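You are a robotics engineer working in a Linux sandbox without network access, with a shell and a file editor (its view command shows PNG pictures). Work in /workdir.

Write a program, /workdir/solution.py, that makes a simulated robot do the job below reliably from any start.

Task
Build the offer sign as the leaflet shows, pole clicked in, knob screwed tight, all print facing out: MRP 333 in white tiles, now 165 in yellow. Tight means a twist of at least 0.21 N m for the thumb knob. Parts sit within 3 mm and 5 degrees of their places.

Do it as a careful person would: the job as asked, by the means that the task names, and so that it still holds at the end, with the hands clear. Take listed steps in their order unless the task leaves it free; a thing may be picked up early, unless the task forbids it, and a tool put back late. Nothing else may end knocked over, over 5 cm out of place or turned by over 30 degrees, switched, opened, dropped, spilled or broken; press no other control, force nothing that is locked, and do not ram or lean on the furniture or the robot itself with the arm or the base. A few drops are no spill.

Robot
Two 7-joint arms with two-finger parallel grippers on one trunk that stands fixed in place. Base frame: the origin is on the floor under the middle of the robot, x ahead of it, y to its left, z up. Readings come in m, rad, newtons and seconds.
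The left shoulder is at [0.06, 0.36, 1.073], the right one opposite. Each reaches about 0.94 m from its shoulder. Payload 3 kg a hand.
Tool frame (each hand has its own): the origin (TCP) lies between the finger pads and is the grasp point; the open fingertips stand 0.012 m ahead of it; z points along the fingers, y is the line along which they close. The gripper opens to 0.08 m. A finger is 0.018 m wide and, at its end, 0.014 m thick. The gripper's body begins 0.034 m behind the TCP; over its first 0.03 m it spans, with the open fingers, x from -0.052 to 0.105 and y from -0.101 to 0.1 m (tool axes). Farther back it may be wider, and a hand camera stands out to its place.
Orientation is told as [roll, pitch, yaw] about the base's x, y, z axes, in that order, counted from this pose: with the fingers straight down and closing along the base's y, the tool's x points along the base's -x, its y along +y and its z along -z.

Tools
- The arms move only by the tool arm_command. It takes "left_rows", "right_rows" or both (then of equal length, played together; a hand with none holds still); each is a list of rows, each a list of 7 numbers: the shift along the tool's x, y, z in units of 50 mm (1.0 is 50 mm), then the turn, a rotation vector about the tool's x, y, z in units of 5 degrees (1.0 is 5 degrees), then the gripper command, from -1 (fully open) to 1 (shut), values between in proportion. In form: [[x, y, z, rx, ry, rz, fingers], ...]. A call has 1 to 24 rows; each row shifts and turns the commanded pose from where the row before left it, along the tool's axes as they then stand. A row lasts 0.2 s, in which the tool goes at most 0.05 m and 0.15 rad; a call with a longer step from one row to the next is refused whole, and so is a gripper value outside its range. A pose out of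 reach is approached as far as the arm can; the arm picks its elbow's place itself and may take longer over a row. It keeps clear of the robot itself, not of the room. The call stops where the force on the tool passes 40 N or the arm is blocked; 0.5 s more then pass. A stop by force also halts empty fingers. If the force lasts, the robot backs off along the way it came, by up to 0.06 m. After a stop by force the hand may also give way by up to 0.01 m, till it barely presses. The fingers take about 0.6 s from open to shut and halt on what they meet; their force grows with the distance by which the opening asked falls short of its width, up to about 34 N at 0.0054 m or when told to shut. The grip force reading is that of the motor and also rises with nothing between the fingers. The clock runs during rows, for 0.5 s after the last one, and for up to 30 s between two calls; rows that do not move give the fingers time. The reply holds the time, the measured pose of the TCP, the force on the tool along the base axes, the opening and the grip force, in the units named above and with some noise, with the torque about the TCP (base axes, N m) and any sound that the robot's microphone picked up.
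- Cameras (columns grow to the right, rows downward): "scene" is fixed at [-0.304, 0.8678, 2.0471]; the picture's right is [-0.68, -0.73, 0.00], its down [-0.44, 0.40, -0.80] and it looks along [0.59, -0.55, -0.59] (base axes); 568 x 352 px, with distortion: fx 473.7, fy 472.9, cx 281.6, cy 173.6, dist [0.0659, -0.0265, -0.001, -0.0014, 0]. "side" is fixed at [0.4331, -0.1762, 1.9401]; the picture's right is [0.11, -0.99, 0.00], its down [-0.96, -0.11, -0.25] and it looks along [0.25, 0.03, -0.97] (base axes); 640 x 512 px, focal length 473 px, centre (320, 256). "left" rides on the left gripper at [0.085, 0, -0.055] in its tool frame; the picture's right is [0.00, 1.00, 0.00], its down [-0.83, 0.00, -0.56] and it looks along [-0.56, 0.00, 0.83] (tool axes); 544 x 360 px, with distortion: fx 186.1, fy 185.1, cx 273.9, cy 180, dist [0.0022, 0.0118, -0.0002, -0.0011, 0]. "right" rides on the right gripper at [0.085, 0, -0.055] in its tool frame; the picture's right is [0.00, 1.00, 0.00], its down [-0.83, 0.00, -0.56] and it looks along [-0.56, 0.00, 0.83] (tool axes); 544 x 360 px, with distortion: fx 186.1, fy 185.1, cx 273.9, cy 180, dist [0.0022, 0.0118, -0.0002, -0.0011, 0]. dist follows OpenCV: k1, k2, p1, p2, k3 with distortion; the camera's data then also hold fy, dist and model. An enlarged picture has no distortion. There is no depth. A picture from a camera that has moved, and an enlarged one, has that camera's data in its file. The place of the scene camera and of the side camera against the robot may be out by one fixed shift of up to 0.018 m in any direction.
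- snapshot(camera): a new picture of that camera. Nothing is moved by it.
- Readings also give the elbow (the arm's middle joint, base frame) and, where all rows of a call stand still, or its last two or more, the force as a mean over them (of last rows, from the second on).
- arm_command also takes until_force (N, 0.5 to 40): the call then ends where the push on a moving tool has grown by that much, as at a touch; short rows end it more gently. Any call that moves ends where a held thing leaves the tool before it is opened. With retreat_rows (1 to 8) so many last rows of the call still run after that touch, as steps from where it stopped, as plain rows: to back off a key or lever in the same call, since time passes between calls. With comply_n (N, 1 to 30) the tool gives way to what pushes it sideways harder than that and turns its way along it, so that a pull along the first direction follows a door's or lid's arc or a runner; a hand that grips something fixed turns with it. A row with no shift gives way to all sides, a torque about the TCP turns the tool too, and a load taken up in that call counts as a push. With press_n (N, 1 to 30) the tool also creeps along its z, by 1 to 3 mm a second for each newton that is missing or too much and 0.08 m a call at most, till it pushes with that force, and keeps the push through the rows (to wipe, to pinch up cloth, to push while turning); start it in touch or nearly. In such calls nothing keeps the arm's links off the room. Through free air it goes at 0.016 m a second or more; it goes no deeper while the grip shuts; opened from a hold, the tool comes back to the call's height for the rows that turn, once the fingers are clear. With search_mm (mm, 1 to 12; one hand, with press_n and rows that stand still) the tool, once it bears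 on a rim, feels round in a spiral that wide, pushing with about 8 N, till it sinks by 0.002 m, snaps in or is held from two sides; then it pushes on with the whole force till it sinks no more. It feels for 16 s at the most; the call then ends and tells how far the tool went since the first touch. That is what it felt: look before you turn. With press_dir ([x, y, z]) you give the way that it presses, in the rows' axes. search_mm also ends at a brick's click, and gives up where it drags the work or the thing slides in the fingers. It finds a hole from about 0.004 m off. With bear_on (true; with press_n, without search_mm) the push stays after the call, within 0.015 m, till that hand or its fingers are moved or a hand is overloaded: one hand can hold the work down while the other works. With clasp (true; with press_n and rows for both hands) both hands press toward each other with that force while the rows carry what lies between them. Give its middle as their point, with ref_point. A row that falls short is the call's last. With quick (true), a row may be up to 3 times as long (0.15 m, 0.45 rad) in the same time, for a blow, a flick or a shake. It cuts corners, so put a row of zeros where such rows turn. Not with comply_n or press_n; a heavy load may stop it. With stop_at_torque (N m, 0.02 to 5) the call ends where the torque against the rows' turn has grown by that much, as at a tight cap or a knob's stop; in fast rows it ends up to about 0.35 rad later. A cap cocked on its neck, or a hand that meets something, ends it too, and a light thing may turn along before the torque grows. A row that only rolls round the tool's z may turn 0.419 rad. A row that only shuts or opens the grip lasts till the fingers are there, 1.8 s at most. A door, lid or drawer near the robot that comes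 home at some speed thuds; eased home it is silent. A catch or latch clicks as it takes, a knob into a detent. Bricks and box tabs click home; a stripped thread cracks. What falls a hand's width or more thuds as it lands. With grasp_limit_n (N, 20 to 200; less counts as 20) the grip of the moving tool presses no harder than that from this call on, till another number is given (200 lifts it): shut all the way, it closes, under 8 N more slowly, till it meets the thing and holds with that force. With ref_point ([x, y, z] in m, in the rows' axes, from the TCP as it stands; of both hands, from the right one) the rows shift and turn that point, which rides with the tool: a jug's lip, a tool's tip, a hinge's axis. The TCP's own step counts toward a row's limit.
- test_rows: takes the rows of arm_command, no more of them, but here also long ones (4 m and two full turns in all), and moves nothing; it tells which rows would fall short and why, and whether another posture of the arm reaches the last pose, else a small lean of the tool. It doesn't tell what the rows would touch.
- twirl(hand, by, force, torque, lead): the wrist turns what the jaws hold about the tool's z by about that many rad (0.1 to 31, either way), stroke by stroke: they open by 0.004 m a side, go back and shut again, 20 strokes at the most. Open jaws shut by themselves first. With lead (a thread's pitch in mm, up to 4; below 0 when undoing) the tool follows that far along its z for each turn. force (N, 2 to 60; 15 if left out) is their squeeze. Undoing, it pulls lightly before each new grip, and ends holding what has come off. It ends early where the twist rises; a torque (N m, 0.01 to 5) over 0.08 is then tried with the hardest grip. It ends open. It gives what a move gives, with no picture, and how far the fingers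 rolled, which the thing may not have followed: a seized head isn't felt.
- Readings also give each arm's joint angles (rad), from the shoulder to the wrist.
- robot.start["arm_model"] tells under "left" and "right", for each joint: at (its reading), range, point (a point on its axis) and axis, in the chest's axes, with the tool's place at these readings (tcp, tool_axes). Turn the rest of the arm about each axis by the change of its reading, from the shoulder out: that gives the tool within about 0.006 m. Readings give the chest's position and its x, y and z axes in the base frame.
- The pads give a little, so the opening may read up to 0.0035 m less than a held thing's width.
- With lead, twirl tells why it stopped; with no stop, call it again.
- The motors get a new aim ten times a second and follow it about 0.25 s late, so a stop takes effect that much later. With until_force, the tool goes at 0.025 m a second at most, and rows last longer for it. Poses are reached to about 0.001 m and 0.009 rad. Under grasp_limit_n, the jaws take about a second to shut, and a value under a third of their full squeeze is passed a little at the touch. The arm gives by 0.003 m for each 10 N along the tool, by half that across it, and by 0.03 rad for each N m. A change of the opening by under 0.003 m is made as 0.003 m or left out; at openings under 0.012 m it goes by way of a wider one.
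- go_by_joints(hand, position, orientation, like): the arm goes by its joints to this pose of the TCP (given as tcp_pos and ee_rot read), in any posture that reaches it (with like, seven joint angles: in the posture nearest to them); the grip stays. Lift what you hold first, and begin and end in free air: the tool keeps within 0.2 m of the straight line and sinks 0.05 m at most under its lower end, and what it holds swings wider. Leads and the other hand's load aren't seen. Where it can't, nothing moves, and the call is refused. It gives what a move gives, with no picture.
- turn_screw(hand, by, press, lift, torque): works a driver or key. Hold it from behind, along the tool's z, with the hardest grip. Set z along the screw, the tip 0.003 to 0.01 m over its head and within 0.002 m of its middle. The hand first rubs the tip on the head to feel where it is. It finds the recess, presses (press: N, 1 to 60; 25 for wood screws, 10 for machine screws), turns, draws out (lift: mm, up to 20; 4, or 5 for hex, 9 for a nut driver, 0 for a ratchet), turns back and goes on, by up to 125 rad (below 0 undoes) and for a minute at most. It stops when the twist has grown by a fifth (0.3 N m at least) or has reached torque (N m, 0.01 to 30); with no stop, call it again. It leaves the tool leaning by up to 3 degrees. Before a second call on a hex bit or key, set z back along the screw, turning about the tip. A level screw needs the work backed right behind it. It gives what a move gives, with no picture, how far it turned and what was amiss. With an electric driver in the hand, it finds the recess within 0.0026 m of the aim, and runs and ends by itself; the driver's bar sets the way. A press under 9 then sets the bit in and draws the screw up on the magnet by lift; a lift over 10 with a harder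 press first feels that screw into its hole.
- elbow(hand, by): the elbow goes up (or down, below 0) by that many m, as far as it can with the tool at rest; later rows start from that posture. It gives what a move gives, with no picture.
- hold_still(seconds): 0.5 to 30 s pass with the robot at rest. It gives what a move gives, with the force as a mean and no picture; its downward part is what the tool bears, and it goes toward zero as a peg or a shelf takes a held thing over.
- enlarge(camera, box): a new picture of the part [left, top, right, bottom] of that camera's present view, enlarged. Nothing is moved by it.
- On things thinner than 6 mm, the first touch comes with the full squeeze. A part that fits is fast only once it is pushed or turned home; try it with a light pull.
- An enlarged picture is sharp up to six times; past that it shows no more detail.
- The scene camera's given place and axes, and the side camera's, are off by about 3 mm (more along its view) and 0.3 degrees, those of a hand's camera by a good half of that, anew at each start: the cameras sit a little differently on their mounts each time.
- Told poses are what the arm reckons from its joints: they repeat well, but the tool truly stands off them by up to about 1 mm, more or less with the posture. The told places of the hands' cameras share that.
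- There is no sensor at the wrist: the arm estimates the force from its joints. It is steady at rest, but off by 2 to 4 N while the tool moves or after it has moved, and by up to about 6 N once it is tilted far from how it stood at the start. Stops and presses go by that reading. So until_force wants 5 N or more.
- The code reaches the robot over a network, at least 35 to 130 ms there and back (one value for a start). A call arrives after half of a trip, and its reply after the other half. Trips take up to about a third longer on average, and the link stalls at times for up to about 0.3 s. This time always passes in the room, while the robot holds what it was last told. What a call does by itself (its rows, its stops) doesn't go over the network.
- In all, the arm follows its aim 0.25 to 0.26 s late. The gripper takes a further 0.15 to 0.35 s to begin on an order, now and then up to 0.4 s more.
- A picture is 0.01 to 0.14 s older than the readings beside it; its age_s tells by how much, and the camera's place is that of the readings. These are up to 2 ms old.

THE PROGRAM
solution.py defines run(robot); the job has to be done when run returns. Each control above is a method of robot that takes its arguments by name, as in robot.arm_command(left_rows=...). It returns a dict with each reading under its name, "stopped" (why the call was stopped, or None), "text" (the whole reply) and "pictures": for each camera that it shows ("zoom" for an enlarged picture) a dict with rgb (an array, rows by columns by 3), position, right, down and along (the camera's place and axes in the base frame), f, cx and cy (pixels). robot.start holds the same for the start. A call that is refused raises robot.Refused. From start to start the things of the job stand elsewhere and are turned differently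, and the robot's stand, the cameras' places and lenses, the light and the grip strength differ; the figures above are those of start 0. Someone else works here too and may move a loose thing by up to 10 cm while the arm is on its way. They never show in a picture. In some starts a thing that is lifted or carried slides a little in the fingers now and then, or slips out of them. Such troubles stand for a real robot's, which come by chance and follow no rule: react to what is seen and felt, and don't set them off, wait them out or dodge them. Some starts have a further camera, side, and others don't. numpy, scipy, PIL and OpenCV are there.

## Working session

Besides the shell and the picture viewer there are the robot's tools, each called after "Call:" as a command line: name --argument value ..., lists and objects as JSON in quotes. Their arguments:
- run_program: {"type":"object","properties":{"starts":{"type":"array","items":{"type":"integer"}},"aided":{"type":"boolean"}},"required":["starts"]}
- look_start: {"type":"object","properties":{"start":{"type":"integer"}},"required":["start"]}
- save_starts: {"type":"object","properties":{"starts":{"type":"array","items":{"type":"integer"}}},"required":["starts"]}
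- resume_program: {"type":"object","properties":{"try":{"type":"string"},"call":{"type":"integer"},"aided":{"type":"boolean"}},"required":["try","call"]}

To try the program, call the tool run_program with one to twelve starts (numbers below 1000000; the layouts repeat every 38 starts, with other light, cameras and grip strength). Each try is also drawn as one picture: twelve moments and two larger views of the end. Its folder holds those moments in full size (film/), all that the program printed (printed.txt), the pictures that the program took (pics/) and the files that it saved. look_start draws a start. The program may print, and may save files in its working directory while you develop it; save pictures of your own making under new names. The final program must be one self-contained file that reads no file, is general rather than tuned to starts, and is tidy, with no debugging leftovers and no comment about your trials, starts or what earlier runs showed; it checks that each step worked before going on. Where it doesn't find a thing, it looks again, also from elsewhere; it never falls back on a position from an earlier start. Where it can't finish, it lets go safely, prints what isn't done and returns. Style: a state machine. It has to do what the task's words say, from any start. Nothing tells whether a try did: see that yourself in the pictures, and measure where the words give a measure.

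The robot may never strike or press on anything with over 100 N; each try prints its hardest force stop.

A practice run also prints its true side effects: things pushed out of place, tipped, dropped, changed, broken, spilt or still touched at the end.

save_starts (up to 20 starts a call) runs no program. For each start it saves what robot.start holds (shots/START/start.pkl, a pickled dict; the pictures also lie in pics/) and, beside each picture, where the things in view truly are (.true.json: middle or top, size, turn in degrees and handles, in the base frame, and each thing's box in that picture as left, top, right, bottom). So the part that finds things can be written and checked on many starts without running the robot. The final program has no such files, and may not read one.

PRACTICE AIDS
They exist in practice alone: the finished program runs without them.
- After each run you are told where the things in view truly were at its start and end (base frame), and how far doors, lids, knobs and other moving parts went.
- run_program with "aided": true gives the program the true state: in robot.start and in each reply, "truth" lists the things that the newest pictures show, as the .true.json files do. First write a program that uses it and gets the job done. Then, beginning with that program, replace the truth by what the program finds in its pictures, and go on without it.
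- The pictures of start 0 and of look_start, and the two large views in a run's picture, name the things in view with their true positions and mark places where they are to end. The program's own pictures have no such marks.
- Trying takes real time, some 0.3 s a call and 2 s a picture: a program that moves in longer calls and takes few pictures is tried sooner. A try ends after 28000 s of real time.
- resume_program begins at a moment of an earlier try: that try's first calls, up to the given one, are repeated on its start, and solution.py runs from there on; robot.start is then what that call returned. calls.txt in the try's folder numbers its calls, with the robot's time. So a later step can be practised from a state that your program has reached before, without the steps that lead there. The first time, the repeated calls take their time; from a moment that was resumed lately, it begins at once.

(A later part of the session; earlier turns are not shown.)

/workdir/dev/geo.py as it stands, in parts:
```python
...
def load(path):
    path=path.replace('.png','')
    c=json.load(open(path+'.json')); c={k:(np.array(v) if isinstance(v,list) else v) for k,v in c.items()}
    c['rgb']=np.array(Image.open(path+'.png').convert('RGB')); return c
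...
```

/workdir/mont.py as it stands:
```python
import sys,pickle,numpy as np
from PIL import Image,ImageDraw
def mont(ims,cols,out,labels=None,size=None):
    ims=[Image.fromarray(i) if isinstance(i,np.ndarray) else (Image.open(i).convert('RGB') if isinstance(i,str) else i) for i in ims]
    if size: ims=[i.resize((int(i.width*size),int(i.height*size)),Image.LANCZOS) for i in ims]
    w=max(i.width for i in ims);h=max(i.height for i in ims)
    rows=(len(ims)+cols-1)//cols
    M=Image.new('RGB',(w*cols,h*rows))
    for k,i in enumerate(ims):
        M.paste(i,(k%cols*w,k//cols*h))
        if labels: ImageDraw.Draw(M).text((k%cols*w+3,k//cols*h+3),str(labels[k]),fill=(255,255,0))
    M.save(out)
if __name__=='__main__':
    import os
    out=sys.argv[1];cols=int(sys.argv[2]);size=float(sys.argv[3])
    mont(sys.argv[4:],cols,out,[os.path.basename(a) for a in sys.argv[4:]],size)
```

```bash
cd /workdir; for s in 6 13 0 1 2; do echo == $s; n=$(grep -n "FORCED" runs/033_start$s/log.txt | tail -1 | cut -d: -f1); sed -n "$((n-2)),$((n+12))p" runs/033_start$s/log.txt | cut -c1-200; done; python3 mont.py v/a.png 1 1 $(for s in 6 13 0 1; do ls runs/033_start$s/o*tumble* | tail -1; done)
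```

```text
== 6
#174 473s/891s carry 
       left arm_command #175 ['heard: thud'] [-0.5, -1.5, -2.7] 0.0531
   FORCED DROP at [ 684.9  251.1 1082.4] gap 0.0
      go failed left [ 664.8  116.6 1042.4] miss [ 8.7 57.  40.2] 2.5deg spare 228 twist 56 swing [ -6.  -27.3   0. ] q [0.18, 0.08, 0.12, 2.11, -0.15, 0.48, 0.24]
   SETBACK the left arm was stopped: the held thing left the tool 
#176 477s/895s recover 
#178 479s/897s search yellow tile
      o045 fit yellow tile 0.11 moved [1.3 0.8 5.2] 0.4deg  err [ -38.7 -154.4   67.8] h-13 tilt0 FAILED
      o046 fit yellow tile 0.12 moved [0.  0.2 4.8] 2.8deg  err [39.1 11.9 15.6] h74 tilt90 FAILED
      o047 tum01 far 3 0.45 0.43 0.40 0.39 at [672.7 375.9 906.1] y [-0.8 -0.3 -0.5] z [-0.4  0.9  0.1]  err [3.7 2.9 2.1] h-167 tilt90 14s
      o048 tum02 close 3 0.57 0.52 0.54 0.52 at [669.2 373.4 903.5] y [-0.9 -0.3 -0.3] z [-0.3  0.9 -0. ]  err [ 0.2  0.4 -0.5] h180 tilt90 14s
      look_round True 0.59  err [ 0.1  0.6 -0.2] h-179 tilt90
   SETBACK no hand can bring the yellow tile to its place 
#192 508s/962s recover 
#194 517s/967s search yellow tile
== 13
#380 702s/1121s carry 
       left arm_command #381 ['heard: thud'] [-0.8, -0.2, 0.7] 0.0429
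   FORCED DROP at [ 662.8  -61.4 1095. ] gap 0.0
      go failed left [ 693.3 -139.3 1084.8] miss [-29.6  19.5  51.1] 1.0deg spare 63 twist 69 swing [ -8.1 -26.8   0. ] q [0.3, 0.51, 0.53, 1.4, -0.58, 0.9, 0.72]
   SETBACK the left arm was stopped: the held thing left the tool 
#382 707s/1130s recover 
#384 709s/1131s search white tile
      o082 fit white tile 0.14 moved [-0.8  0.4  6.8] 0.3deg  err [-13.3 -34.9   6.7] h0 tilt0 FAILED
      o083 fit white tile 0.12 moved [-0.7 -0.8 -0.4] 2.5deg  err [  5.1 -50.4   0.1] h-2 tilt8 FAILED
      o084 tum01 far 3 0.42 0.18 0.15 0.13 at [700.6  22.5 885.9] y [-0.1 -0.1  1. ] z [0.3 1.  0.1]  err [   5.6 -148.5  -19.1] h-107 tilt8 20s
      o085 tum02 close 3 0.21 0.19 0.19 0.19 at [698.5  24.4 888.9] y [-0.1  0.3  0.9] z [ 0.3  0.9 -0.3]  err [   3.5 -146.6  -16.1] h-105 tilt8 10s
      look_round False 0.23 
      o086 find white tile 0.19 [612.7 -56.7 889.9] h178.7 t90.0  err [ -84.8   10.8 -138.1] h-164 tilt0 40s
      o087 find white tile 0.25 [627.6 -77.3 889.9] h83.1 t90.0  err [ -83.9    6.4 -138.1] h100 tilt0 10s
      o088 find white tile 0.12 [664.6 -33.8 877.9] h177.5 t90.0  err [ -75.8   35.1 -150.1] h-166 tilt0 32s
== 0
DROPS [0, 3, 5, 8]
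#93 162s/503s carry 
   FORCED DROP at [ 845.1 -478.5 1176.7] gap 0.0
      go failed right [ 768.7 -117.3 1096.7] miss [  66.  -315.1   79.8] 66.9deg spare 58 twist 20 swing [19.6 -3.8  0. ] q [-0.11, 0.59, 0.0, 1.04, 0.08, 1.21, -0.34]
   SETBACK the right arm was stopped: the held thing left the tool 
#95 166s/507s recover 
#97 168s/509s search pole
      o025 fit pole 0.07 moved [-0.2 -1.7 -3.6] 0.9deg  err [-209.6  368.8   91.1] h55 tilt90 FAILED
      o026 fit pole 0.22 moved [0.7 0.5 1.8] 0.7deg  err [-126.7   -4.1   92.8] h66 tilt90 FAILED
      o027 tum01 far 3 0.61 0.61 0.61 at [ 979.1 -486.8  883.5] y [ 0. -0. -1.] z [ 0.5 -0.9  0. ]  err [ 1.1  1.2 -0.5] h4 tilt90 12s
      o028 tum02 close 3 0.61 0.56 0.45 at [ 979.4 -486.9  883.2] y [-0.  0.  1.] z [ 0.5 -0.9  0. ]  err [ 1.4  1.1 -0.8] h-176 tilt90 8s
      look_round True 0.61  err [1.3 1.1 0. ] h-176 tilt90
   SETBACK no hand can bring the pole to its place 
#107 183s/545s recover 
#109 196s/552s search pole
== 1
#80 148s/484s carry 
       right arm_command #81 ['heard: thud'] [0.9, 0.1, -0.9] 0.03
   FORCED DROP at [ 771.6 -258.2 1176.9] gap 0.0
      go failed right [ 749.7  -47.1 1096.9] miss [  12.5 -134.4   80.6] 0.7deg spare 47 twist -71 swing [ -0.1 -10.    0. ] q [0.38, 0.46, -0.17, 1.22, 0.02, 1.3, 0.25]
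   SETBACK the right arm was stopped: the held thing left the tool 
#82 153s/491s recover 
#84 155s/492s search pole
      o023 fit pole 0.15 moved [ 0.2 -0.1 -1. ] 0.9deg  err [-79.  239.8  93.2] h-88 tilt90 FAILED
      o024 fit pole 0.22 moved [1.3 0.3 9.4] 0.9deg  err [ -37.  -141.5  100.2] h-90 tilt90 FAILED
      o025 tum01 far 3 0.25 0.23 0.21 0.21 at [ 947.4 -187.1  887.4] y [-0.  -0.2 -1. ] z [-0.2 -1.   0.2]  err [118.4  99.9   3.4] h172 tilt90 16s
      o026 tum02 close 3 0.30 0.29 0.29 0.27 at [ 937.5 -204.6  894.6] y [0.1 0.2 1. ] z [-0.2 -0.9  0.2]  err [108.5  82.4  10.6] h-10 tilt90 9s
      look_round False 0.30 
      o027 find pole 0.37 [803.8 -168.6 892.0] h-3.0 t90.0  err [-115.6  123.2    8. ] h-91 tilt90 6s
      o028 find pole 0.34 [769.2 -161.0 892.0] h-1.5 t90.0  err [-150.2  128.4    8. ] h-90 tilt90 6s
      o029 find pole 0.51 [647.7 -142.4 896.0] h-90.4 t90.0  err [-180.7  235.1   12. ] h-178 tilt90 11s
== 2
#254 497s/945s carry 
       right arm_command #255 ['heard: thud'] [-1.0, 1.3, 1.8] 0.0378
   FORCED DROP at [ 735.2    3.1 1204.9] gap 0.0
      go failed right [ 753.2   75.9 1124.9] miss [-37.9 -22.8  78.6] 0.2deg spare 9 twist 135 swing [  8.9 -14.5   0. ] q [0.01, 0.9, 1.25, 0.89, -0.96, 1.49, -2.84]
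   SETBACK the right arm was stopped: the held thing left the tool 
#256 502s/950s recover 
#258 504s/952s search frame
      o060 fit frame 0.10 moved [ 1.9 -1.6 -2.1] 2.8deg  err [59.7 75.  84. ] h-37 tilt56 FAILED
      o061 tum05 far 3 0.13 0.13 0.13 0.12 at [655.2 -39.  908.7] y [-0.5 -0.7  0.4] z [-0.1 -0.5 -0.9]  err [-13.8 -22.   -8.3] h-7 tilt56 18s
      look_round False 0.13 
      o062 find frame 0.20 [660.3 -42.9 876.0] h-108.7 t0.0  err [ 1.1  3.3 19.5] h-176 tilt56 5s
      o063 find frame 0.15 [616.9 3.6 876.0] h-114.2 t0.0  err [-39.5  48.6  19.5] h179 tilt56 6s
      o064 find frame 0.23 [626.8 10.5 888.0] h68.5 t0.0  err [-53.5  -1.1  31.5] h2 tilt56 6s
      o065 find frame 0.17 [643.8 -0.2 884.0] h69.4 t0.0  err [-36.  -12.   27.5] h2 tilt56 8s
      o066 tum06 far 3 0.11 0.11 0.10 0.10 at [704.1 -43.6 931.9] y [-0.3 -0.9  0.1] z [0.1 0.1 1. ]  err [ 35.1 -26.6  14.9] h-174 tilt56 21s
```

View /workdir/v/a.png

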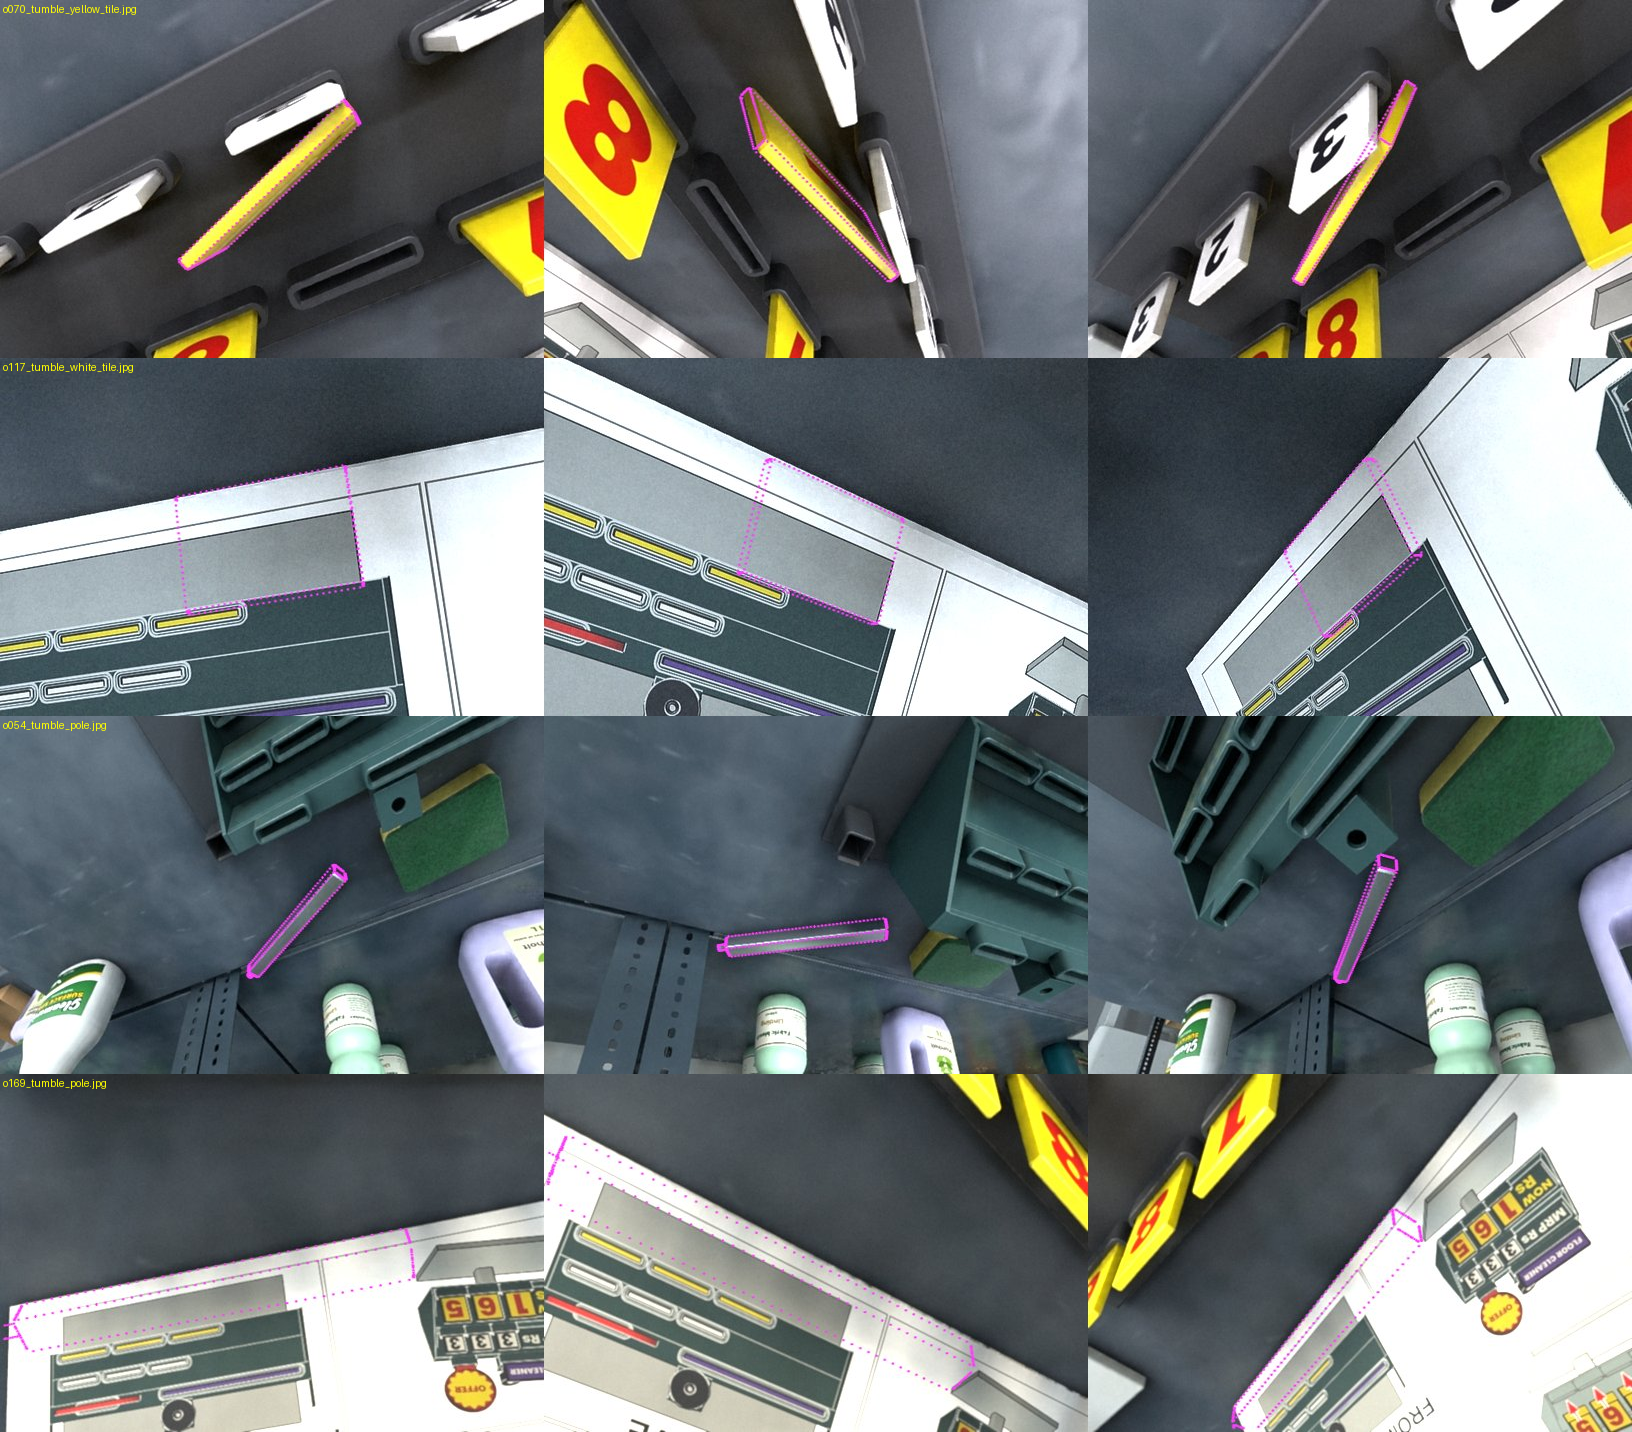

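```bash
cd /workdir; for r in runs/03[123]_start*; do grep -n "held thing left" $r/log.txt | grep -v SETBACK | head -3 | while IFS=: read n rest; do echo "== $r"; sed -n "$((n-7)),$((n+2))p" $r/log.txt | cut -c1-190; done; done; grep -h "held " runs/03[123]_start*/log.txt | grep " o[0-9]" | awk '{print}' | grep -v "moved \[ *-\?[01]\.[0-9]* \+-\?[01]\.[0-9]* \+-\?[01]\.[0-9]* *\]" | cut -c1-150 | head -40
```

```text
== runs/032_start43
#275 633s/1109s release 
#277 636s/1112s approach left yellow tile 6 lean 28 cost 0.01 -> frame
      o063 fit yellow tile 0.85 moved [-1.2 -0.2 -0.7] 0.4deg  err [-0.9 -1.  -0.2] h-0 tilt1 
      o064 fit yellow tile 0.84 moved [ 0.3 -0.2  0.2] 0.1deg  err [-0.6 -1.2 -0. ] h-0 tilt1 
#284 649s/1121s grasp 
      gap 38.9
#292 657s/1128s carry 
       left arm_command #293 ['heard: thud', 'stopped in row 10 (left hand): the held thing left the tool;'] [0.0, 1.4, 1.4] 0.0
      go failed left [ 611.   -39.1 1043.3] miss [-25.4 158.1  -0.4] 1.1deg spare 184 twist 85 swing [ -0.5 -28.    0. ] q [0.37, -0.03, 0.06, 2.33, -0.5, 0.43, 0.83]
   SETBACK the left arm was stopped: stopped in row 10 (left hand): the held thing left the tool; the commanded pose is now the measured one 
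== runs/032_start50
      misfit 0.5 0.7 0.7
#470 850s/1269s approach right disc  lean 18 cost 0.19 -> frame
      o099 fit disc 0.84 moved [-0.3 -0.3  0.4] 0.8deg  err [-0.2  0.1  1.5] h-0 tilt0 
      o100 fit disc 0.74 moved [ 0.8 -0.1 -0. ] 1.3deg  err [0.6 0.  1.5] h-2 tilt0 
#476 860s/1276s grasp 
      gap 4.1
#484 868s/1284s carry 
       right arm_command #485 ['stopped in row 4 (right hand): the held thing left the tool;'] [-0.8, 0.1, 0.6] 0.0
      go failed right [ 721.5  -31.4 1148.7] miss [  -6.1 -227.4  -83.6] 4.1deg spare 43 twist 22 swing [18.  -0.3  0. ] q [0.84, 0.48, -0.92, 1.66, 0.74, 1.23, -1.78]
   SETBACK the right arm was stopped: stopped in row 4 (right hand): the held thing left the tool; the commanded pose is now the measured one 
== runs/032_start56
      look_for knob True 0.63  err [-0.3 -0.5 -0.1] h-97 tilt0
#43 87s/287s approach right pole  lean 20 cost 0.22 -> foot
      o015 fit pole 0.64 moved [ 1.2  0.6 -0.7] 0.7deg  err [ 1.2  0.3 -0. ] h1 tilt0 
      o016 fit pole 0.66 moved [ 0.4 -0.  -0.2] 0.3deg  err [ 1.6  0.3 -0.2] h1 tilt0 
#48 95s/292s grasp 
      gap 16.0
#55 103s/299s carry 
       right arm_command #56 ['stopped in row 3 (right hand): the held thing left the tool;'] [0.5, -1.4, -2.6] 0.0
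      go failed right [ 710.7   86.  1096.6] miss [  29.8 -360.8    0.6] 8.0deg spare 39 twist -90 swing [ -2.4 -19.9   0. ] q [0.34, 0.24, -0.22, 1.81, 0.02, 0.75, 0.1]
   SETBACK the right arm was stopped: stopped in row 3 (right hand): the held thing left the tool; the commanded pose is now the measured one 
== runs/032_start56
      o018 fit pole 0.61 moved [ 1.4 -0.  -1.3] 0.9deg  err [ 1.3 -0.4 -1.7] h0 tilt0 
#66 118s/314s approach right pole  lean 20 cost 0.22 -> foot
      o019 fit pole 0.62 moved [ 0.8  0.6 -0.5] 0.7deg  err [ 0.7  0.2 -0.8] h1 tilt0 
      o020 fit pole 0.64 moved [ 0.3  0.  -0.2] 0.3deg  err [ 1.1  0.3 -1. ] h1 tilt0 
#71 122s/318s grasp 
      gap 16.0
#79 131s/326s carry 
       right arm_command #80 ['stopped in row 5 (right hand): the held thing left the tool;'] [-0.3, -1.0, -2.2] 0.0
      go failed right [ 711.7   85.9 1095.8] miss [  24.5 -295.6    1.3] 7.0deg spare 38 twist -90 swing [ -2.4 -19.9   0. ] q [0.49, 0.27, -0.28, 1.77, -0.02, 0.78, 0.24]
   SETBACK the right arm was stopped: stopped in row 5 (right hand): the held thing left the tool; the commanded pose is now the measured one 
== runs/033_start7
      misfit 1.1 0.9 0.2
#165 469s/821s approach left yellow tile 1 lean 28 cost 1.06 -> frame
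      o041 fit yellow tile 0.83 moved [-0.4 -0.1 -0. ] 0.7deg  err [-0.9  0.7  1.3] h0 tilt0 
      o042 fit yellow tile 0.80 moved [ 0.2 -0.1 -0.2] 0.1deg  err [-0.6  0.6  1. ] h0 tilt0 
#172 480s/830s grasp 
      gap 39.2
#177 486s/836s carry 
       left arm_command #178 ['stopped in row 5 (left hand): the held thing left the tool; '] [-1.5, 0.6, 1.4] 0.0
   FORCED DROP at [ 651.5   64.4 1122.6] gap 0.0
      go failed left [ 651.2   46.3 1042.6] miss [  4.1 289.1  72.1] 6.6deg spare 195 twist 85 swing [  3.4 -27.8   0. ] q [-0.0, -0.09, 0.04, 2.23, -0.04, 0.52, 0.08]
== runs/033_start7
      look_round True 0.71  err [-0.3  1.2  0.5] h0 tilt90
#196 520s/886s approach left yellow tile 1 lean 0 cost 10.91 -> station MAKESHIFT at [ 0.  11.7 50. ] z[ 0. -1. -0.] w39 put lean 0
      o047 fit yellow tile 0.82 moved [-0.4 -0.4  0.7] 0.4deg  err [-0.7  0.9  1.2] h0 tilt90 
      o048 fit yellow tile 0.82 moved [ 0.1 -0.  -0.2] 0.1deg  err [-0.6  0.9  1. ] h0 tilt90 
#201 530s/893s grasp 
      gap 38.8
#209 539s/903s carry 
       left arm_command #210 ['stopped in row 12 (left hand): the held thing left the tool;'] [-0.9, 3.3, 0.6] 0.0104
      go failed left [555.8 601.6 902. ] miss [ 0.2  0.6 48.6] 0.3deg spare 255 twist 4 swing [-0.  0.  0.] q [-0.1, 0.18, -0.36, 2.19, 0.09, 0.79, -0.78]
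   SETBACK the left arm was stopped: stopped in row 12 (left hand): the held thing left the tool; the commanded pose is now the measured one 
      o067 held knob 2 0.70/0.69 moved [ 2.7 -0.8  1.6] 1.2deg  err [-0.9  0.5  1.2] h45 tilt2
      o086 held yellow tile 1 0.34/0.90 moved [ 0.  -0.3 -5.5] 0.4deg  err [-0.2 -1.1  1.8] h-0 tilt0
      o104 held white tile 1 0.35/0.82 moved [-0.  -0.2 -3. ] 2.7deg  err [-0.5 -1.   1.1] h0 tilt1
      o110 held white tile 1 0.37/0.81 moved [ 0.7 -0.  -4.4] 1.4deg  err [-0.2 -1.4  0.2] h0 tilt1
      o048 held yellow tile 1 0.34/0.81 moved [-0.1 -0.1 -5. ] 1.0deg  err [-0.9 -0.4  0.5] h0 tilt0
      o065 held yellow tile 1 0.33/0.81 moved [-0.5  0.1 -5.2] 2.0deg  err [-1.7  0.2  1.2] h0 tilt1
      o077 held white tile 1 0.73/0.77 moved [-0.3 -0.2 -2.3] 3.8deg  err [-2.3 -0.2  0.9] h-0 tilt1
      o025 held pole 2 0.54/0.55 moved [ 1.9  4.2 -0.6] 1.3deg  err [1.5 2.7 0.9] h-0 tilt0
      o019 held pole 2 0.51/0.51 moved [-2.1  0.4  0.2] 1.0deg  err [-0.7  0.3  1.1] h-0 tilt0
      o066 held yellow tile 1 0.32/0.84 moved [-1.7  0.2 -5.1] 0.7deg  err [0.2 0.6 1.7] h0 tilt0
      o095 held disc 2 0.50/0.50 moved [-0.7  3.5 -0.3] 1.0deg  err [-1.3  2.7 -0.4] h1 tilt0
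      o059 held yellow tile 1 0.33/0.88 moved [-0.2 -0.3 -5.7] 0.7deg  err [-0.2 -0.4  1.1] h0 tilt1
      o077 held white tile 1 0.82/0.86 moved [-0.2 -0.3 -2.1] 2.6deg  err [-1.5 -0.4  1. ] h0 tilt0
      o088 held white tile 1 0.44/0.81 moved [-0.1 -0.  -2.1] 0.9deg  err [-0.5  0.4  0.7] h0 tilt1
      o039 held knob 2 0.53/0.62 moved [ 2.2 -1.1  1.7] 6.2deg  err [ 0.9 -0.5  1.5] h-75 tilt0
      o076 held white tile 1 0.45/0.84 moved [ 0.4  0.1 -3.4] 1.4deg  err [-0.9  0.6  0.4] h-0 tilt1
      o023 held pole 2 0.52/0.52 moved [-0.2 -3.7  0.3] 0.8deg  err [-1.  -1.4  1.1] h1 tilt0
      o077 held white tile 1 0.42/0.83 moved [ 0.3 -0.2 -3.4] 0.9deg  err [-0.6 -0.2 -0.1] h-0 tilt1
      o034 held frame 1 0.48/0.48 moved [-2.4  0.7  0.6] 0.8deg  err [ 0.7 -0.2  0.2] h-0 tilt1
      o059 held yellow tile 1 0.52/0.67 moved [-0.3  0.1  2.7] 7.4deg  err [0.2 0.3 3.2] h-1 tilt90
      o124 held white tile 1 0.66/0.72 moved [ 0.6 -0.2 -2.6] 9.5deg  err [ 1.1  0.5 -4.2] h0 tilt89
      o134 held white tile 2 0.75/0.76 moved [ 2.  -0.2  0.4] 0.3deg  err [ 1.1 -0.3  0.4] h1 tilt0
      o141 held name plate 2 0.57/0.57 moved [ 0.6  2.5 -1. ] 1.2deg  err [ 0.1  1.6 -1. ] h-0 tilt1
      o045 held pole 1 0.33/0.71 moved [ 0.6  0.  -3.7] 6.3deg  err [-6.4 -0.9 -1. ] h93 tilt96
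      o029 held pole 2 0.59/0.59 moved [-0.2 -2.4  0.6] 0.9deg  err [1.6 0.1 0.3] h-1 tilt0
      o025 held pole 2 0.50/0.50 moved [-0.   2.4 -0.9] 0.3deg  err [ 0.3  0.2 -0.7] h-0 tilt0
      o025 held pole 2 0.45/0.46 moved [ 1.3  2.9 -0.4] 1.1deg  err [0.4 3.  0. ] h-0 tilt0
```

View /workdir/runs/033_start13/film.png

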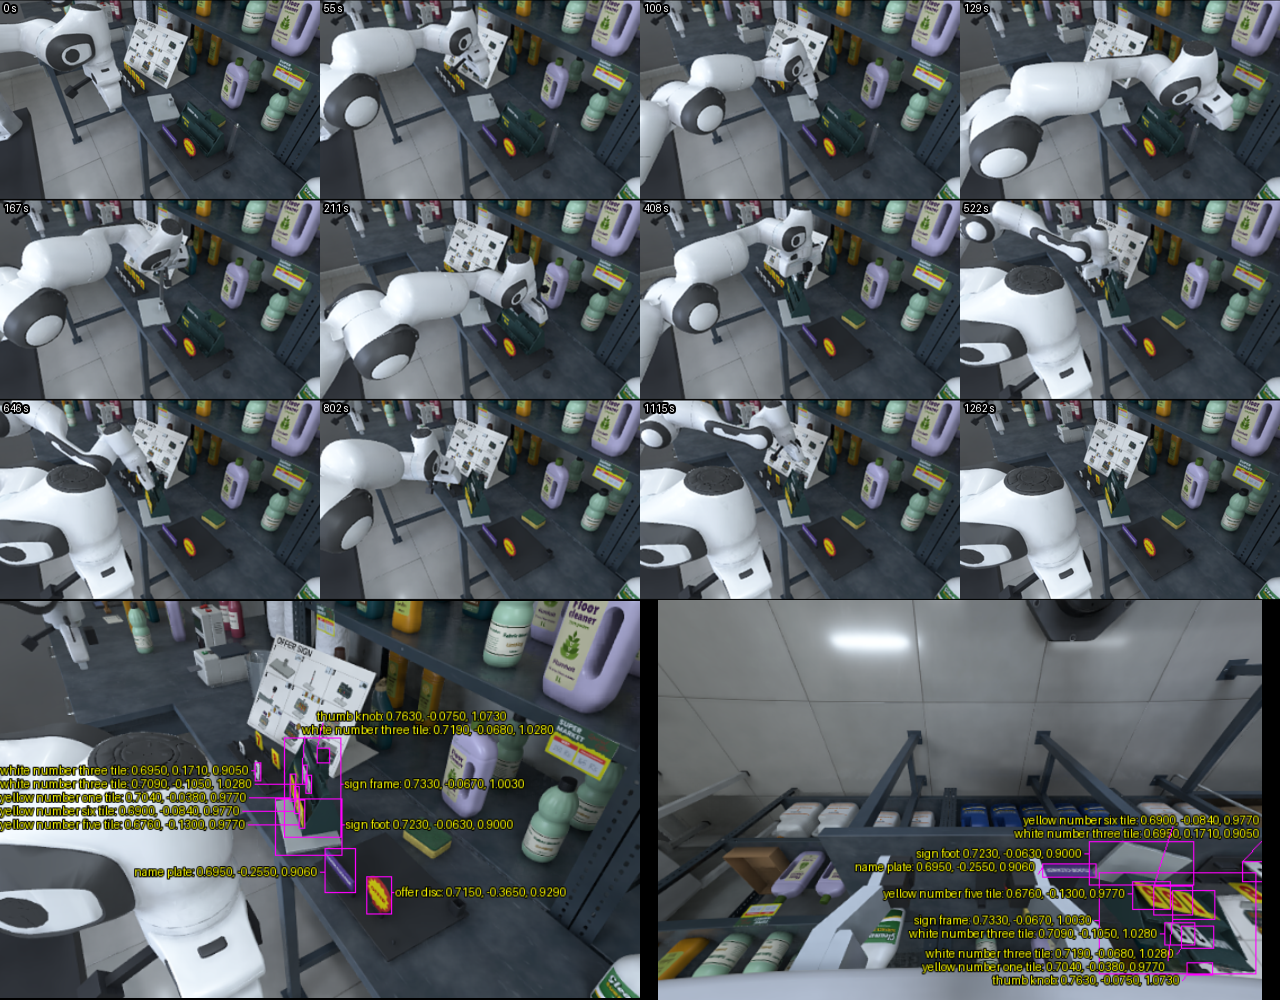

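```bash
cd /workdir; n=$(grep -n "FORCED" runs/033_start13/log.txt | tail -1 | cut -d: -f1); sed -n "$((n-32)),$((n+1))p" runs/033_start13/log.txt | cut -c1-200; grep -n "FORCED\|SETBACK" runs/033_start13/log.txt | cut -c1-140; python3 mont.py v/a.png 2 1 runs/033_start13/o08[0-3]*
```

```text
#326 645s/1055s insert 
      height 8.7 [ 1.2 -1.4  0.4]
#327 646s/1057s release 
#329 649s/1061s press_home 
#336 657s/1069s verify 
      o072 fit frame 0.65 moved [ 0.2 -0.9 -0.1] 0.3deg  err [ 0.1  0.4 -0.1] h-0 tilt0 
      o073 fit white tile 0.87 moved [-0.5 -0.6  0.2] 0.7deg  err [-0.6 -0.   0. ] h-0 tilt0 
      misfit 0.7 0.2 0.7
#337 657s/1069s approach left white tile 3 lean 28 cost 1.06 -> frame
      o074 fit white tile 0.88 moved [ 0.  -0.6  0.6] 0.5deg  err [-1.  -0.2  1.1] h-0 tilt0 
      o075 fit white tile 0.80 moved [ 0.3 -0.2  0.2] 0.1deg  err [-0.6 -0.4  1.2] h-0 tilt0 
#343 663s/1075s grasp 
      gap 29.0
#351 670s/1082s carry 
#352 675s/1091s align 
      o076 fit frame 0.50 moved [ 0.6 -0.7  0. ] 0.3deg  err [ 0.6 -0.1 -0. ] h0 tilt0 
      o077 held white tile 1 0.42/0.83 moved [ 0.3 -0.2 -3.4] 0.9deg  err [-0.6 -0.2 -0.1] h-0 tilt1
#355 676s/1094s insert 
      height 8.3 [-0.4 -0.8  0.5]
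#356 678s/1096s release 
#358 680s/1100s press_home 
#365 689s/1107s verify 
      o078 fit frame 0.66 moved [-0.6  0.2  0.2] 0.1deg  err [-0.1  0.1  0.1] h0 tilt0 
      o079 fit white tile 0.87 moved [-0.1 -0.6  0.1] 0.7deg  err [-1.4  0.3  0.2] h0 tilt0 
      misfit 0.6 0.1 0.7
#366 689s/1109s approach left white tile 3 lean 28 cost 1.06 -> frame
      o080 fit white tile 0.91 moved [ 0.3 -0.6  0.5] 0.5deg  err [-0.9 -0.2  1. ] h-0 tilt0 
      o081 fit white tile 0.87 moved [ 0.  -0.1  0. ] 0.1deg  err [-0.9 -0.3  1. ] h-0 tilt0 
#372 694s/1114s grasp 
      gap 29.0
#380 702s/1121s carry 
       left arm_command #381 ['heard: thud'] [-0.8, -0.2, 0.7] 0.0429
   FORCED DROP at [ 662.8  -61.4 1095. ] gap 0.0
      go failed left [ 693.3 -139.3 1084.8] miss [-29.6  19.5  51.1] 1.0deg spare 63 twist 69 swing [ -8.1 -26.8   0. ] q [0.3, 0.51, 0.53, 1.4, -0.58, 0.9, 0.72]
47:   FORCED DROP at [ 850.9 -442.8 1160. ] gap 0.0
49:   SETBACK the right arm was stopped: the held thing left the tool 
224:   FORCED DROP at [ 662.8  -61.4 1095. ] gap 0.0
226:   SETBACK the left arm was stopped: the held thing left the tool 
244:   SETBACK no hand can bring the white tile to its place 
250:   SETBACK no hand can bring the white tile to its place 
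256:   SETBACK no hand can bring the white tile to its place 
262:   SETBACK no hand can bring the white tile to its place 
275:   SETBACK no hand can bring the white tile to its place 
281:   SETBACK no hand can bring the white tile to its place 
287:   SETBACK no hand can bring the white tile to its place 
293:   SETBACK no hand can bring the white tile to its place 
299:   SETBACK no hand can bring the white tile to its place 
305:   SETBACK no hand can bring the white tile to its place 
311:   SETBACK no hand can bring the white tile to its place 
317:   SETBACK no hand can bring the white tile to its place 
```

View /workdir/v/a.png

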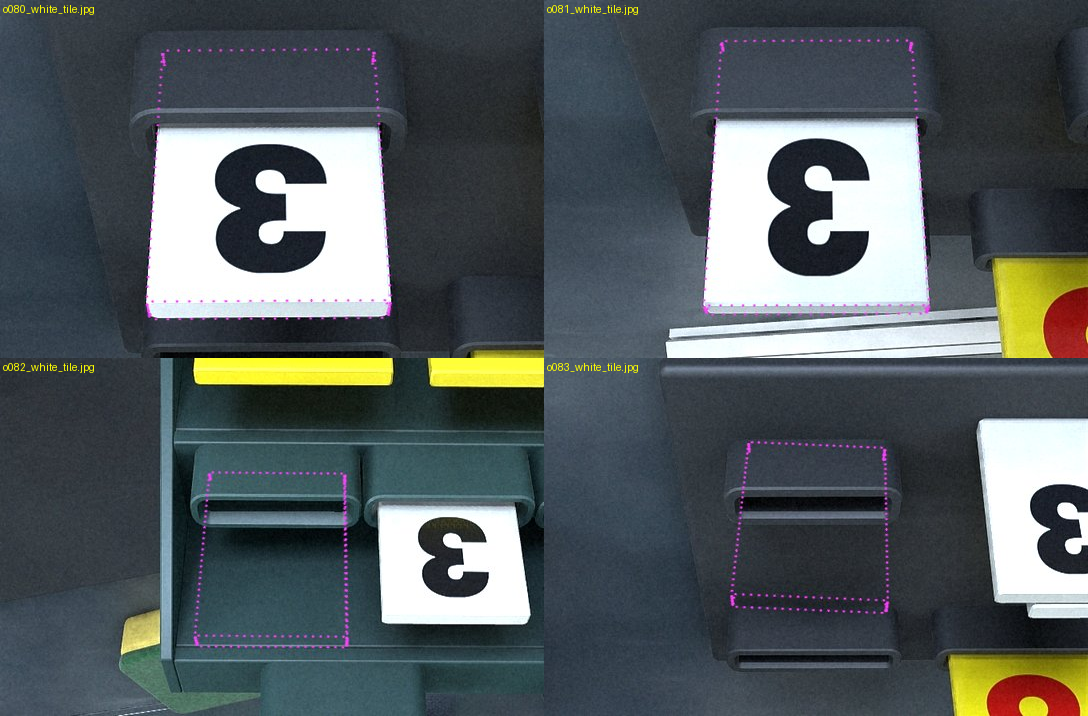

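```bash
cd /workdir; sed -n 234,244p runs/033_start13/log.txt | cut -c1-200; for s in 20 24; do echo == $s; grep -m1 "find tile rack" runs/033_start$s/log.txt | cut -c1-100;  n=$(grep -n "FORCED" runs/033_start$s/log.txt | tail -1 | cut -d: -f1); sed -n "$((n-8)),$((n+1))p" runs/033_start$s/log.txt | cut -c1-200; done; python3 - <<'E'
import json
for s in (0,1,2,3):
    t=json.load(open(f'/workdir/shots/{s}/pics/000_scene.true.json'))
    t=t if isinstance(t,list) else t.get('things',t)
    print(s,[(x['name'],x.get('centre'),x.get('yaw')) for x in t if 'leaf' in x['name'] or 'tile holder' in x['name']])
print([x['name'] for x in t])
E
```

```text
      o086 find white tile 0.19 [612.7 -56.7 889.9] h178.7 t90.0  err [ -84.8   10.8 -138.1] h-164 tilt0 40s
      o087 find white tile 0.25 [627.6 -77.3 889.9] h83.1 t90.0  err [ -83.9    6.4 -138.1] h100 tilt0 10s
      o088 find white tile 0.12 [664.6 -33.8 877.9] h177.5 t90.0  err [ -75.8   35.1 -150.1] h-166 tilt0 32s
      o089 tum03 far 3 0.28 0.22 0.19 0.20 at [602.5  18.7 951.7] y [1.  0.  0.2] z [ 0.1  0.9 -0.5]  err [-116.5   86.7  -76.3] h-140 tilt0 24s
      o090 tum04 close 3 0.29 0.30 0.30 0.28 at [648.9 -23.9 919.1] y [ 0.9 -0.3  0.5] z [ 0.5  0.7 -0.5]  err [ -70.1   44.1 -108.9] h-148 tilt0 15s
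      o091 tum05 close 3 0.35 0.30 0.31 0.24 at [645.  -89.1 886.4] y [ 0.8 -0.2  0.6] z [ 0.4  0.9 -0.1]  err [ -64.    15.9 -141.6] h-101 tilt0 14s
      look_round False 0.46 
      o092 tum06 far 3 0.59 0.57 0.49 at [865.7 170.6 892.5] y [-0.9 -0.2  0.5] z [ 0.2 -1.   0. ]  err [163.7  -7.4 -13.5] h103 tilt1 8s
      o093 tum07 close 3 0.72 0.58 0.52 0.45 at [868.4 169.5 889.6] y [-0.8 -0.1  0.6] z [ 0.2 -1.   0. ]  err [173.4  -1.5 -15.4] h103 tilt8 12s
      look_round True 0.76  err [173.7  -1.8 -15.8] h103 tilt8
   SETBACK no hand can bring the white tile to its place 
== 20
      o001 find tile rack 0.58 [728.7 233.5 876.0] h-0.2 t0.0  err [-1.3 -1.5  0.8] h-0 tilt0 5s
      misfit 0.1 0.2 0.3
#117 243s/634s approach right frame  lean 9 cost 1.21 -> pole
      o032 fit frame 0.56 moved [-0.1 -0.1  0.1] 0.1deg  err [-0.2  0.3  0.5] h0 tilt0 
      o033 fit frame 0.54 moved [ 0.3 -0.1  0.2] 0.1deg  err [0.1 0.1 0.6] h0 tilt0 
#123 256s/645s grasp 
      gap 23.5
#131 264s/652s carry 
       right arm_command #134 ['heard: thud, thud'] [-0.5, -0.2, 0.8] 0.0
   FORCED DROP at [ 731.1 -133.8 1203.7] gap 0.0
      go failed right [ 753.2  -62.6 1123.7] miss [-22.6 -52.1  80.1] 27.3deg spare 34 twist 100 swing [-1.6 -8.9  0. ] q [0.29, 0.52, 0.13, 1.03, -0.13, 1.52, -2.09]
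== 24
      o001 find tile rack 0.67 [580.9 335.4 876.0] h0.1 t0.0  24s
      misfit 0.4 0.2 0.9
#470 973s/1625s approach right name plate  lean 0 cost 1.03 -> frame
      o100 fit name plate 0.85 moved [-1.5  0.6  0.2] 0.4deg  err [-0.8  0.7  1.1] h0 tilt0 
      o101 fit name plate 0.79 moved [-0.1 -0.1 -0.2] 0.2deg  err [-0.9  0.6  0.9] h0 tilt0 
#476 985s/1634s grasp 
      gap 3.4
#483 993s/1641s carry 
       right arm_command #485 ['heard: thud'] [0.5, -2.2, 0.8] 0.0
   FORCED DROP at [ 604.3  -11.8 1160.8] gap 0.0
      go failed right [ 635.4   74.7 1120.8] miss [ -7.6 -16.6  40.4] 1.3deg spare 37 twist -4 swing [ 0. -0.  0.] q [0.25, 0.59, 0.61, 1.09, -0.32, 1.55, -0.6]
0 []
1 []
2 [('number tile holder', [0.73, 0.335, 0.887], -90.0)]
3 []
['sign foot', 'sign frame', 'name plate', 'offer disc', 'white number three tile', 'white number three tile', 'white number three tile', 'yellow number one tile', 'yellow number six tile', 'yellow number five tile', 'sign pole', 'thumb knob', 'white number eight tile', 'white number two tile', 'yellow number seven tile', 'yellow number eight tile']
```

```bash
cd /workdir; cat dev/core.py dev/plan38.py dev/truthworld.py dev/finds.py; cat dev/fk.py; cat ed.py build.py
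```

```text
# loads the src modules into one namespace for offline work
import glob,json,pickle,os
from PIL import Image,ImageDraw
for _f in sorted(glob.glob('/workdir/src/*.py')):
    exec(compile(open(_f).read(),_f,'exec'),globals())
np.set_printoptions(precision=2,suppress=True,linewidth=160)
def cam_of(c):
    T=np.eye(4); T[:3,:3]=Rotation.from_matrix(np.array([c['right'],c['down'],c['along']]).T).as_matrix(); T[:3,3]=c['position']; return T
def loadv(path,C=np.eye(4),**kw):
    path=path.replace('.png','');c=json.load(open(path+'.json'))
    return View(np.array(Image.open(path+'.png').convert('RGB')),cam_of(c)@C,c['f'],(c['cx'],c['cy']),**kw)
def overlay(view,items,k=2,gain=1.0):
    im=cv2.resize(np.clip(view.rgb*float(gain),0,255).astype(np.uint8),None,fx=k,fy=k,interpolation=cv2.INTER_CUBIC)
    for shape,pose in items:
        p,t=shape.outline(pose,view.eye); s=view.sees(p,items)
        for u in view.project(p[s])[0]:
            cv2.circle(im,tuple(int(round(((x+0.5)*k-0.5)*16)) for x in u),int(8*k),(255,60,255),-1,cv2.LINE_AA,4)
    return im
def tool_of(r,h):
    T=np.eye(4); T[:3,:3]=Rotation.from_euler('xyz',r[h+'_ee_rot']).as_matrix()@np.diag([-1.,1,-1]); T[:3,3]=r[h+'_tcp_pos']; return T
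def mount_of(start,h):
    d=pickle.load(open(f'/workdir/shots/{start}/start.pkl','rb'))
    return invert(tool_of(d,h))@cam_of(d['pictures'][h])
def rectify(view,pose,axis,level,us,vs,k=8,gain=1.0,grid=10):
    """picture of the plane coordinate[axis]=level of the pose; us,vs ranges in mm; second axis points up"""
    U,V=np.meshgrid(np.arange(us[0],us[1],1/k),np.arange(vs[1],vs[0],-1/k))
    p=np.insert(np.stack([U,V],-1),axis,level,axis=2)*MM
    px=view.project(carry(pose,p))[0].astype(np.float32)
    im=cv2.remap(np.clip(view.rgb*float(gain),0,255).astype(np.uint8),px,None,cv2.INTER_CUBIC)
    if grid:
        for u in range(int(math.ceil(us[0]/grid))*grid,int(us[1]),grid):
            for v in range(int(math.ceil(vs[0]/grid))*grid,int(vs[1]),grid): cv2.circle(im,(int((u-us[0])*k),int((vs[1]-v)*k)),1,(255,0,255),-1)
            cv2.putText(im,str(u),(int((u-us[0])*k)-8,10),0,.35,(255,255,0))
        for v in range(int(math.ceil(vs[0]/grid))*grid,int(vs[1]),grid): cv2.putText(im,str(v),(0,int((vs[1]-v)*k)+3),0,.35,(255,255,0))
    return im
def use(name):
    exec(compile(open(f'/workdir/dev/{name}.py').read().split('\nif __name__')[0],name,'exec'),globals())
exec(open('/workdir/dev/core.py').read()); use('survey11')
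def job_of(s):
    P=true_poses(s); j=Job(FakeRobot(s)); w=j.world; w.station.pose=w.rack.pose=P['rack']; w.holder.pose=P['holder']@shift(0,0,.0005)
    w.foot.pose=P['sign foot']; w.frame.pose=P['sign frame']; k=P['thumb knob'][:3,3]
    w.knob.pose=shift(k[0],k[1],k[2])@shift(0,0,0)@ways_to_rest(KNOB)[1 if s in (14,31) else 0]
    for t,d in zip(w.tiles,'3832357186'): t.digit=d
    return j
def desc(p,start):
    z=(start@p.grip.pose)[:3,2]; return '%s%2.0f/%.1f%s'%(p.arm.side[0].upper(),math.degrees(math.acos(min(1,-z[2]))),p.cost,'M' if p.grip.cost>2 else 'e' if p.grip.short>.008 else ' ')
if __name__=='__main__':
  for s in map(int,sys.argv[1:]):
    t0=time.time(); j=job_of(s); w=j.world; arms=j.arms
    j.knob_sought=True; j.plan_pull(); d=j.pull; P=1; w.foot.pose=nudged(w.foot.pose,d); t1=time.time()
    out=['%2d d%3.0f,%3.0f%s tw%s'%(s,-d[0]/MM,d[1]/MM,'' if P else '!',twirl_stand(arms,w.foot.pose@at((0,0,12+54.5+118.9)))[0].side[0])]
    for st in j.steps:
        while not w.occupant(st.seat):
            m=next_move(w,j.candidates(st),st.seat) or clearing_move(w,j.candidates(st),st.seat)
            if not m: out.append('--NONE--'); j.candidates(st)[0].attach(st.seat.base,st.seat.offsets[0],st.seat); break
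            out.append(desc(m,m.part.pose)+('' if m.seat is st.seat else '>'))
            w.set_in(m.part,m.seat,m.offset)
    print(' '.join(out),'%.0f+%.0fs'%(t1-t0,time.time()-t1),flush=True)
import sys,pickle,json,glob; sys.path.insert(0,'/workdir')
exec(open('/workdir/dev/core.py').read())
exec(open('/workdir/dev/dbg.py').read())
def all_truth(s):
    T={}
    for f in glob.glob(f'/workdir/shots/{s}/**/*.true.json',recursive=True):
        d=json.load(open(f)); d=d if isinstance(d,list) else d.get('things',d)
        for t in d: T[(t['name'],str(t['centre']))]=t
    return list(T.values())
class FakeRobot:
    def __init__(s,n): s.start=pickle.load(open(f'/workdir/shots/{n}/start.pkl','rb'))
exec(open('/workdir/dev/core.py').read())
def load_find(f):
    d=pickle.load(open(f,'rb')); w=World([]); shapes={t.name:t.shape for t in w.things}
    views=[View(rgb,cam,fo,c,[(finger_shape(80),tool)],white) for rgb,cam,fo,c,white,tool in d['views']]
    others=[(shapes[n],p) for n,p in d['others']]
    return d,views,others
exec(open('/workdir/dev/core.py').read())
def fk(model,q,chest):
    P=np.array(model['point'])+chest; A=np.array(model['axis']); T=np.eye(4); pts=[]; axs=[]
    for p,a,at_,qi in zip(P,A,model['at'],q):
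        pts.append(carry(T,p)); axs.append(T[:3,:3]@a); T=T@shift(*p)@turn(a,qi-at_)@shift(*-p)
    tool=shift(*(np.array(model['tcp'])+chest)); tool[:3,:3]=np.array(model['tool_axes']).T
    return np.array(pts),np.array(axs),T@tool
if __name__=='__main__':
    np.set_printoptions(precision=3)
    d=pickle.load(open('shots/19/start.pkl','rb')); R=type('R',(),{'start':d})
    for side,q in(('right',[-0.11,1.17,0.2,0.87,-0.55,0.45,-2.66]),('right',[0.84,0.48,-0.92,1.66,0.74,1.23,-1.78]),('left',[0.37,-0.03,0.06,2.33,-0.5,0.43,0.83]),('right',[0.49,0.27,-0.28,1.77,-0.02,0.78,0.24])):
        arm=Arm(R,side); p,a,T=fk(d['arm_model'][side],q,np.array(d['chest position']))
        print('tcp',T[:3,3],'z',T[:3,2],'\n elbow',p[3],'bend',p[5],'axis6',a[5],'fore',a[4]); print(' model',arm.forearm(T)[:2].ravel())
        roll=carry(T,(0,0,-WRIST_LENGTH)); out=roll-arm.shoulder
        for i in range(4):
            side_=unit(np.cross(out,T[:3,2])); bend=roll-WRIST_OFFSET*np.cross(T[:3,2],side_)
            span=min(np.linalg.norm(bend-arm.shoulder),UPPER_ARM+FOREARM-1e-4); o=unit(bend-arm.shoulder); along=(UPPER_ARM**2-FOREARM**2+span**2)/(2*span)
            elbow=arm.shoulder+o*along+unit(EZ-o*o[2])*math.sqrt(max(UPPER_ARM**2-along**2,0))
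            f=unit(bend-elbow); up=unit(EZ-f*f[2]); out=f*math.cos(.2116)-up*math.sin(.2116)
            print('  it',i,'elbow',elbow,'bend',bend,'axis6',side_,'fore',out)
def sub(f,a,b,n=1):
    f='/workdir/'+f; s=open(f).read(); assert s.count(a)>=1,(f,a); open(f,'w').write(s.replace(a,b) if n==0 else s.replace(a,b,n))
def block(f,start,end,new):
    """replaces from the text start up to (not including) the text end"""
    f='/workdir/'+f; s=open(f).read(); i=s.index(start); j=s.index(end,i+1) if end else len(s); open(f,'w').write(s[:i]+new+s[j:])
import sys,glob
extra=sys.argv[1:]
text=''.join(open(f).read() for f in sorted(glob.glob('/workdir/src/*.py')))+''.join('\n\n'+open(f).read() for f in extra)
compile(text,'solution.py','exec'); open('/workdir/solution.py','w').write(text); print(len(text.split('\n')),'lines')
```

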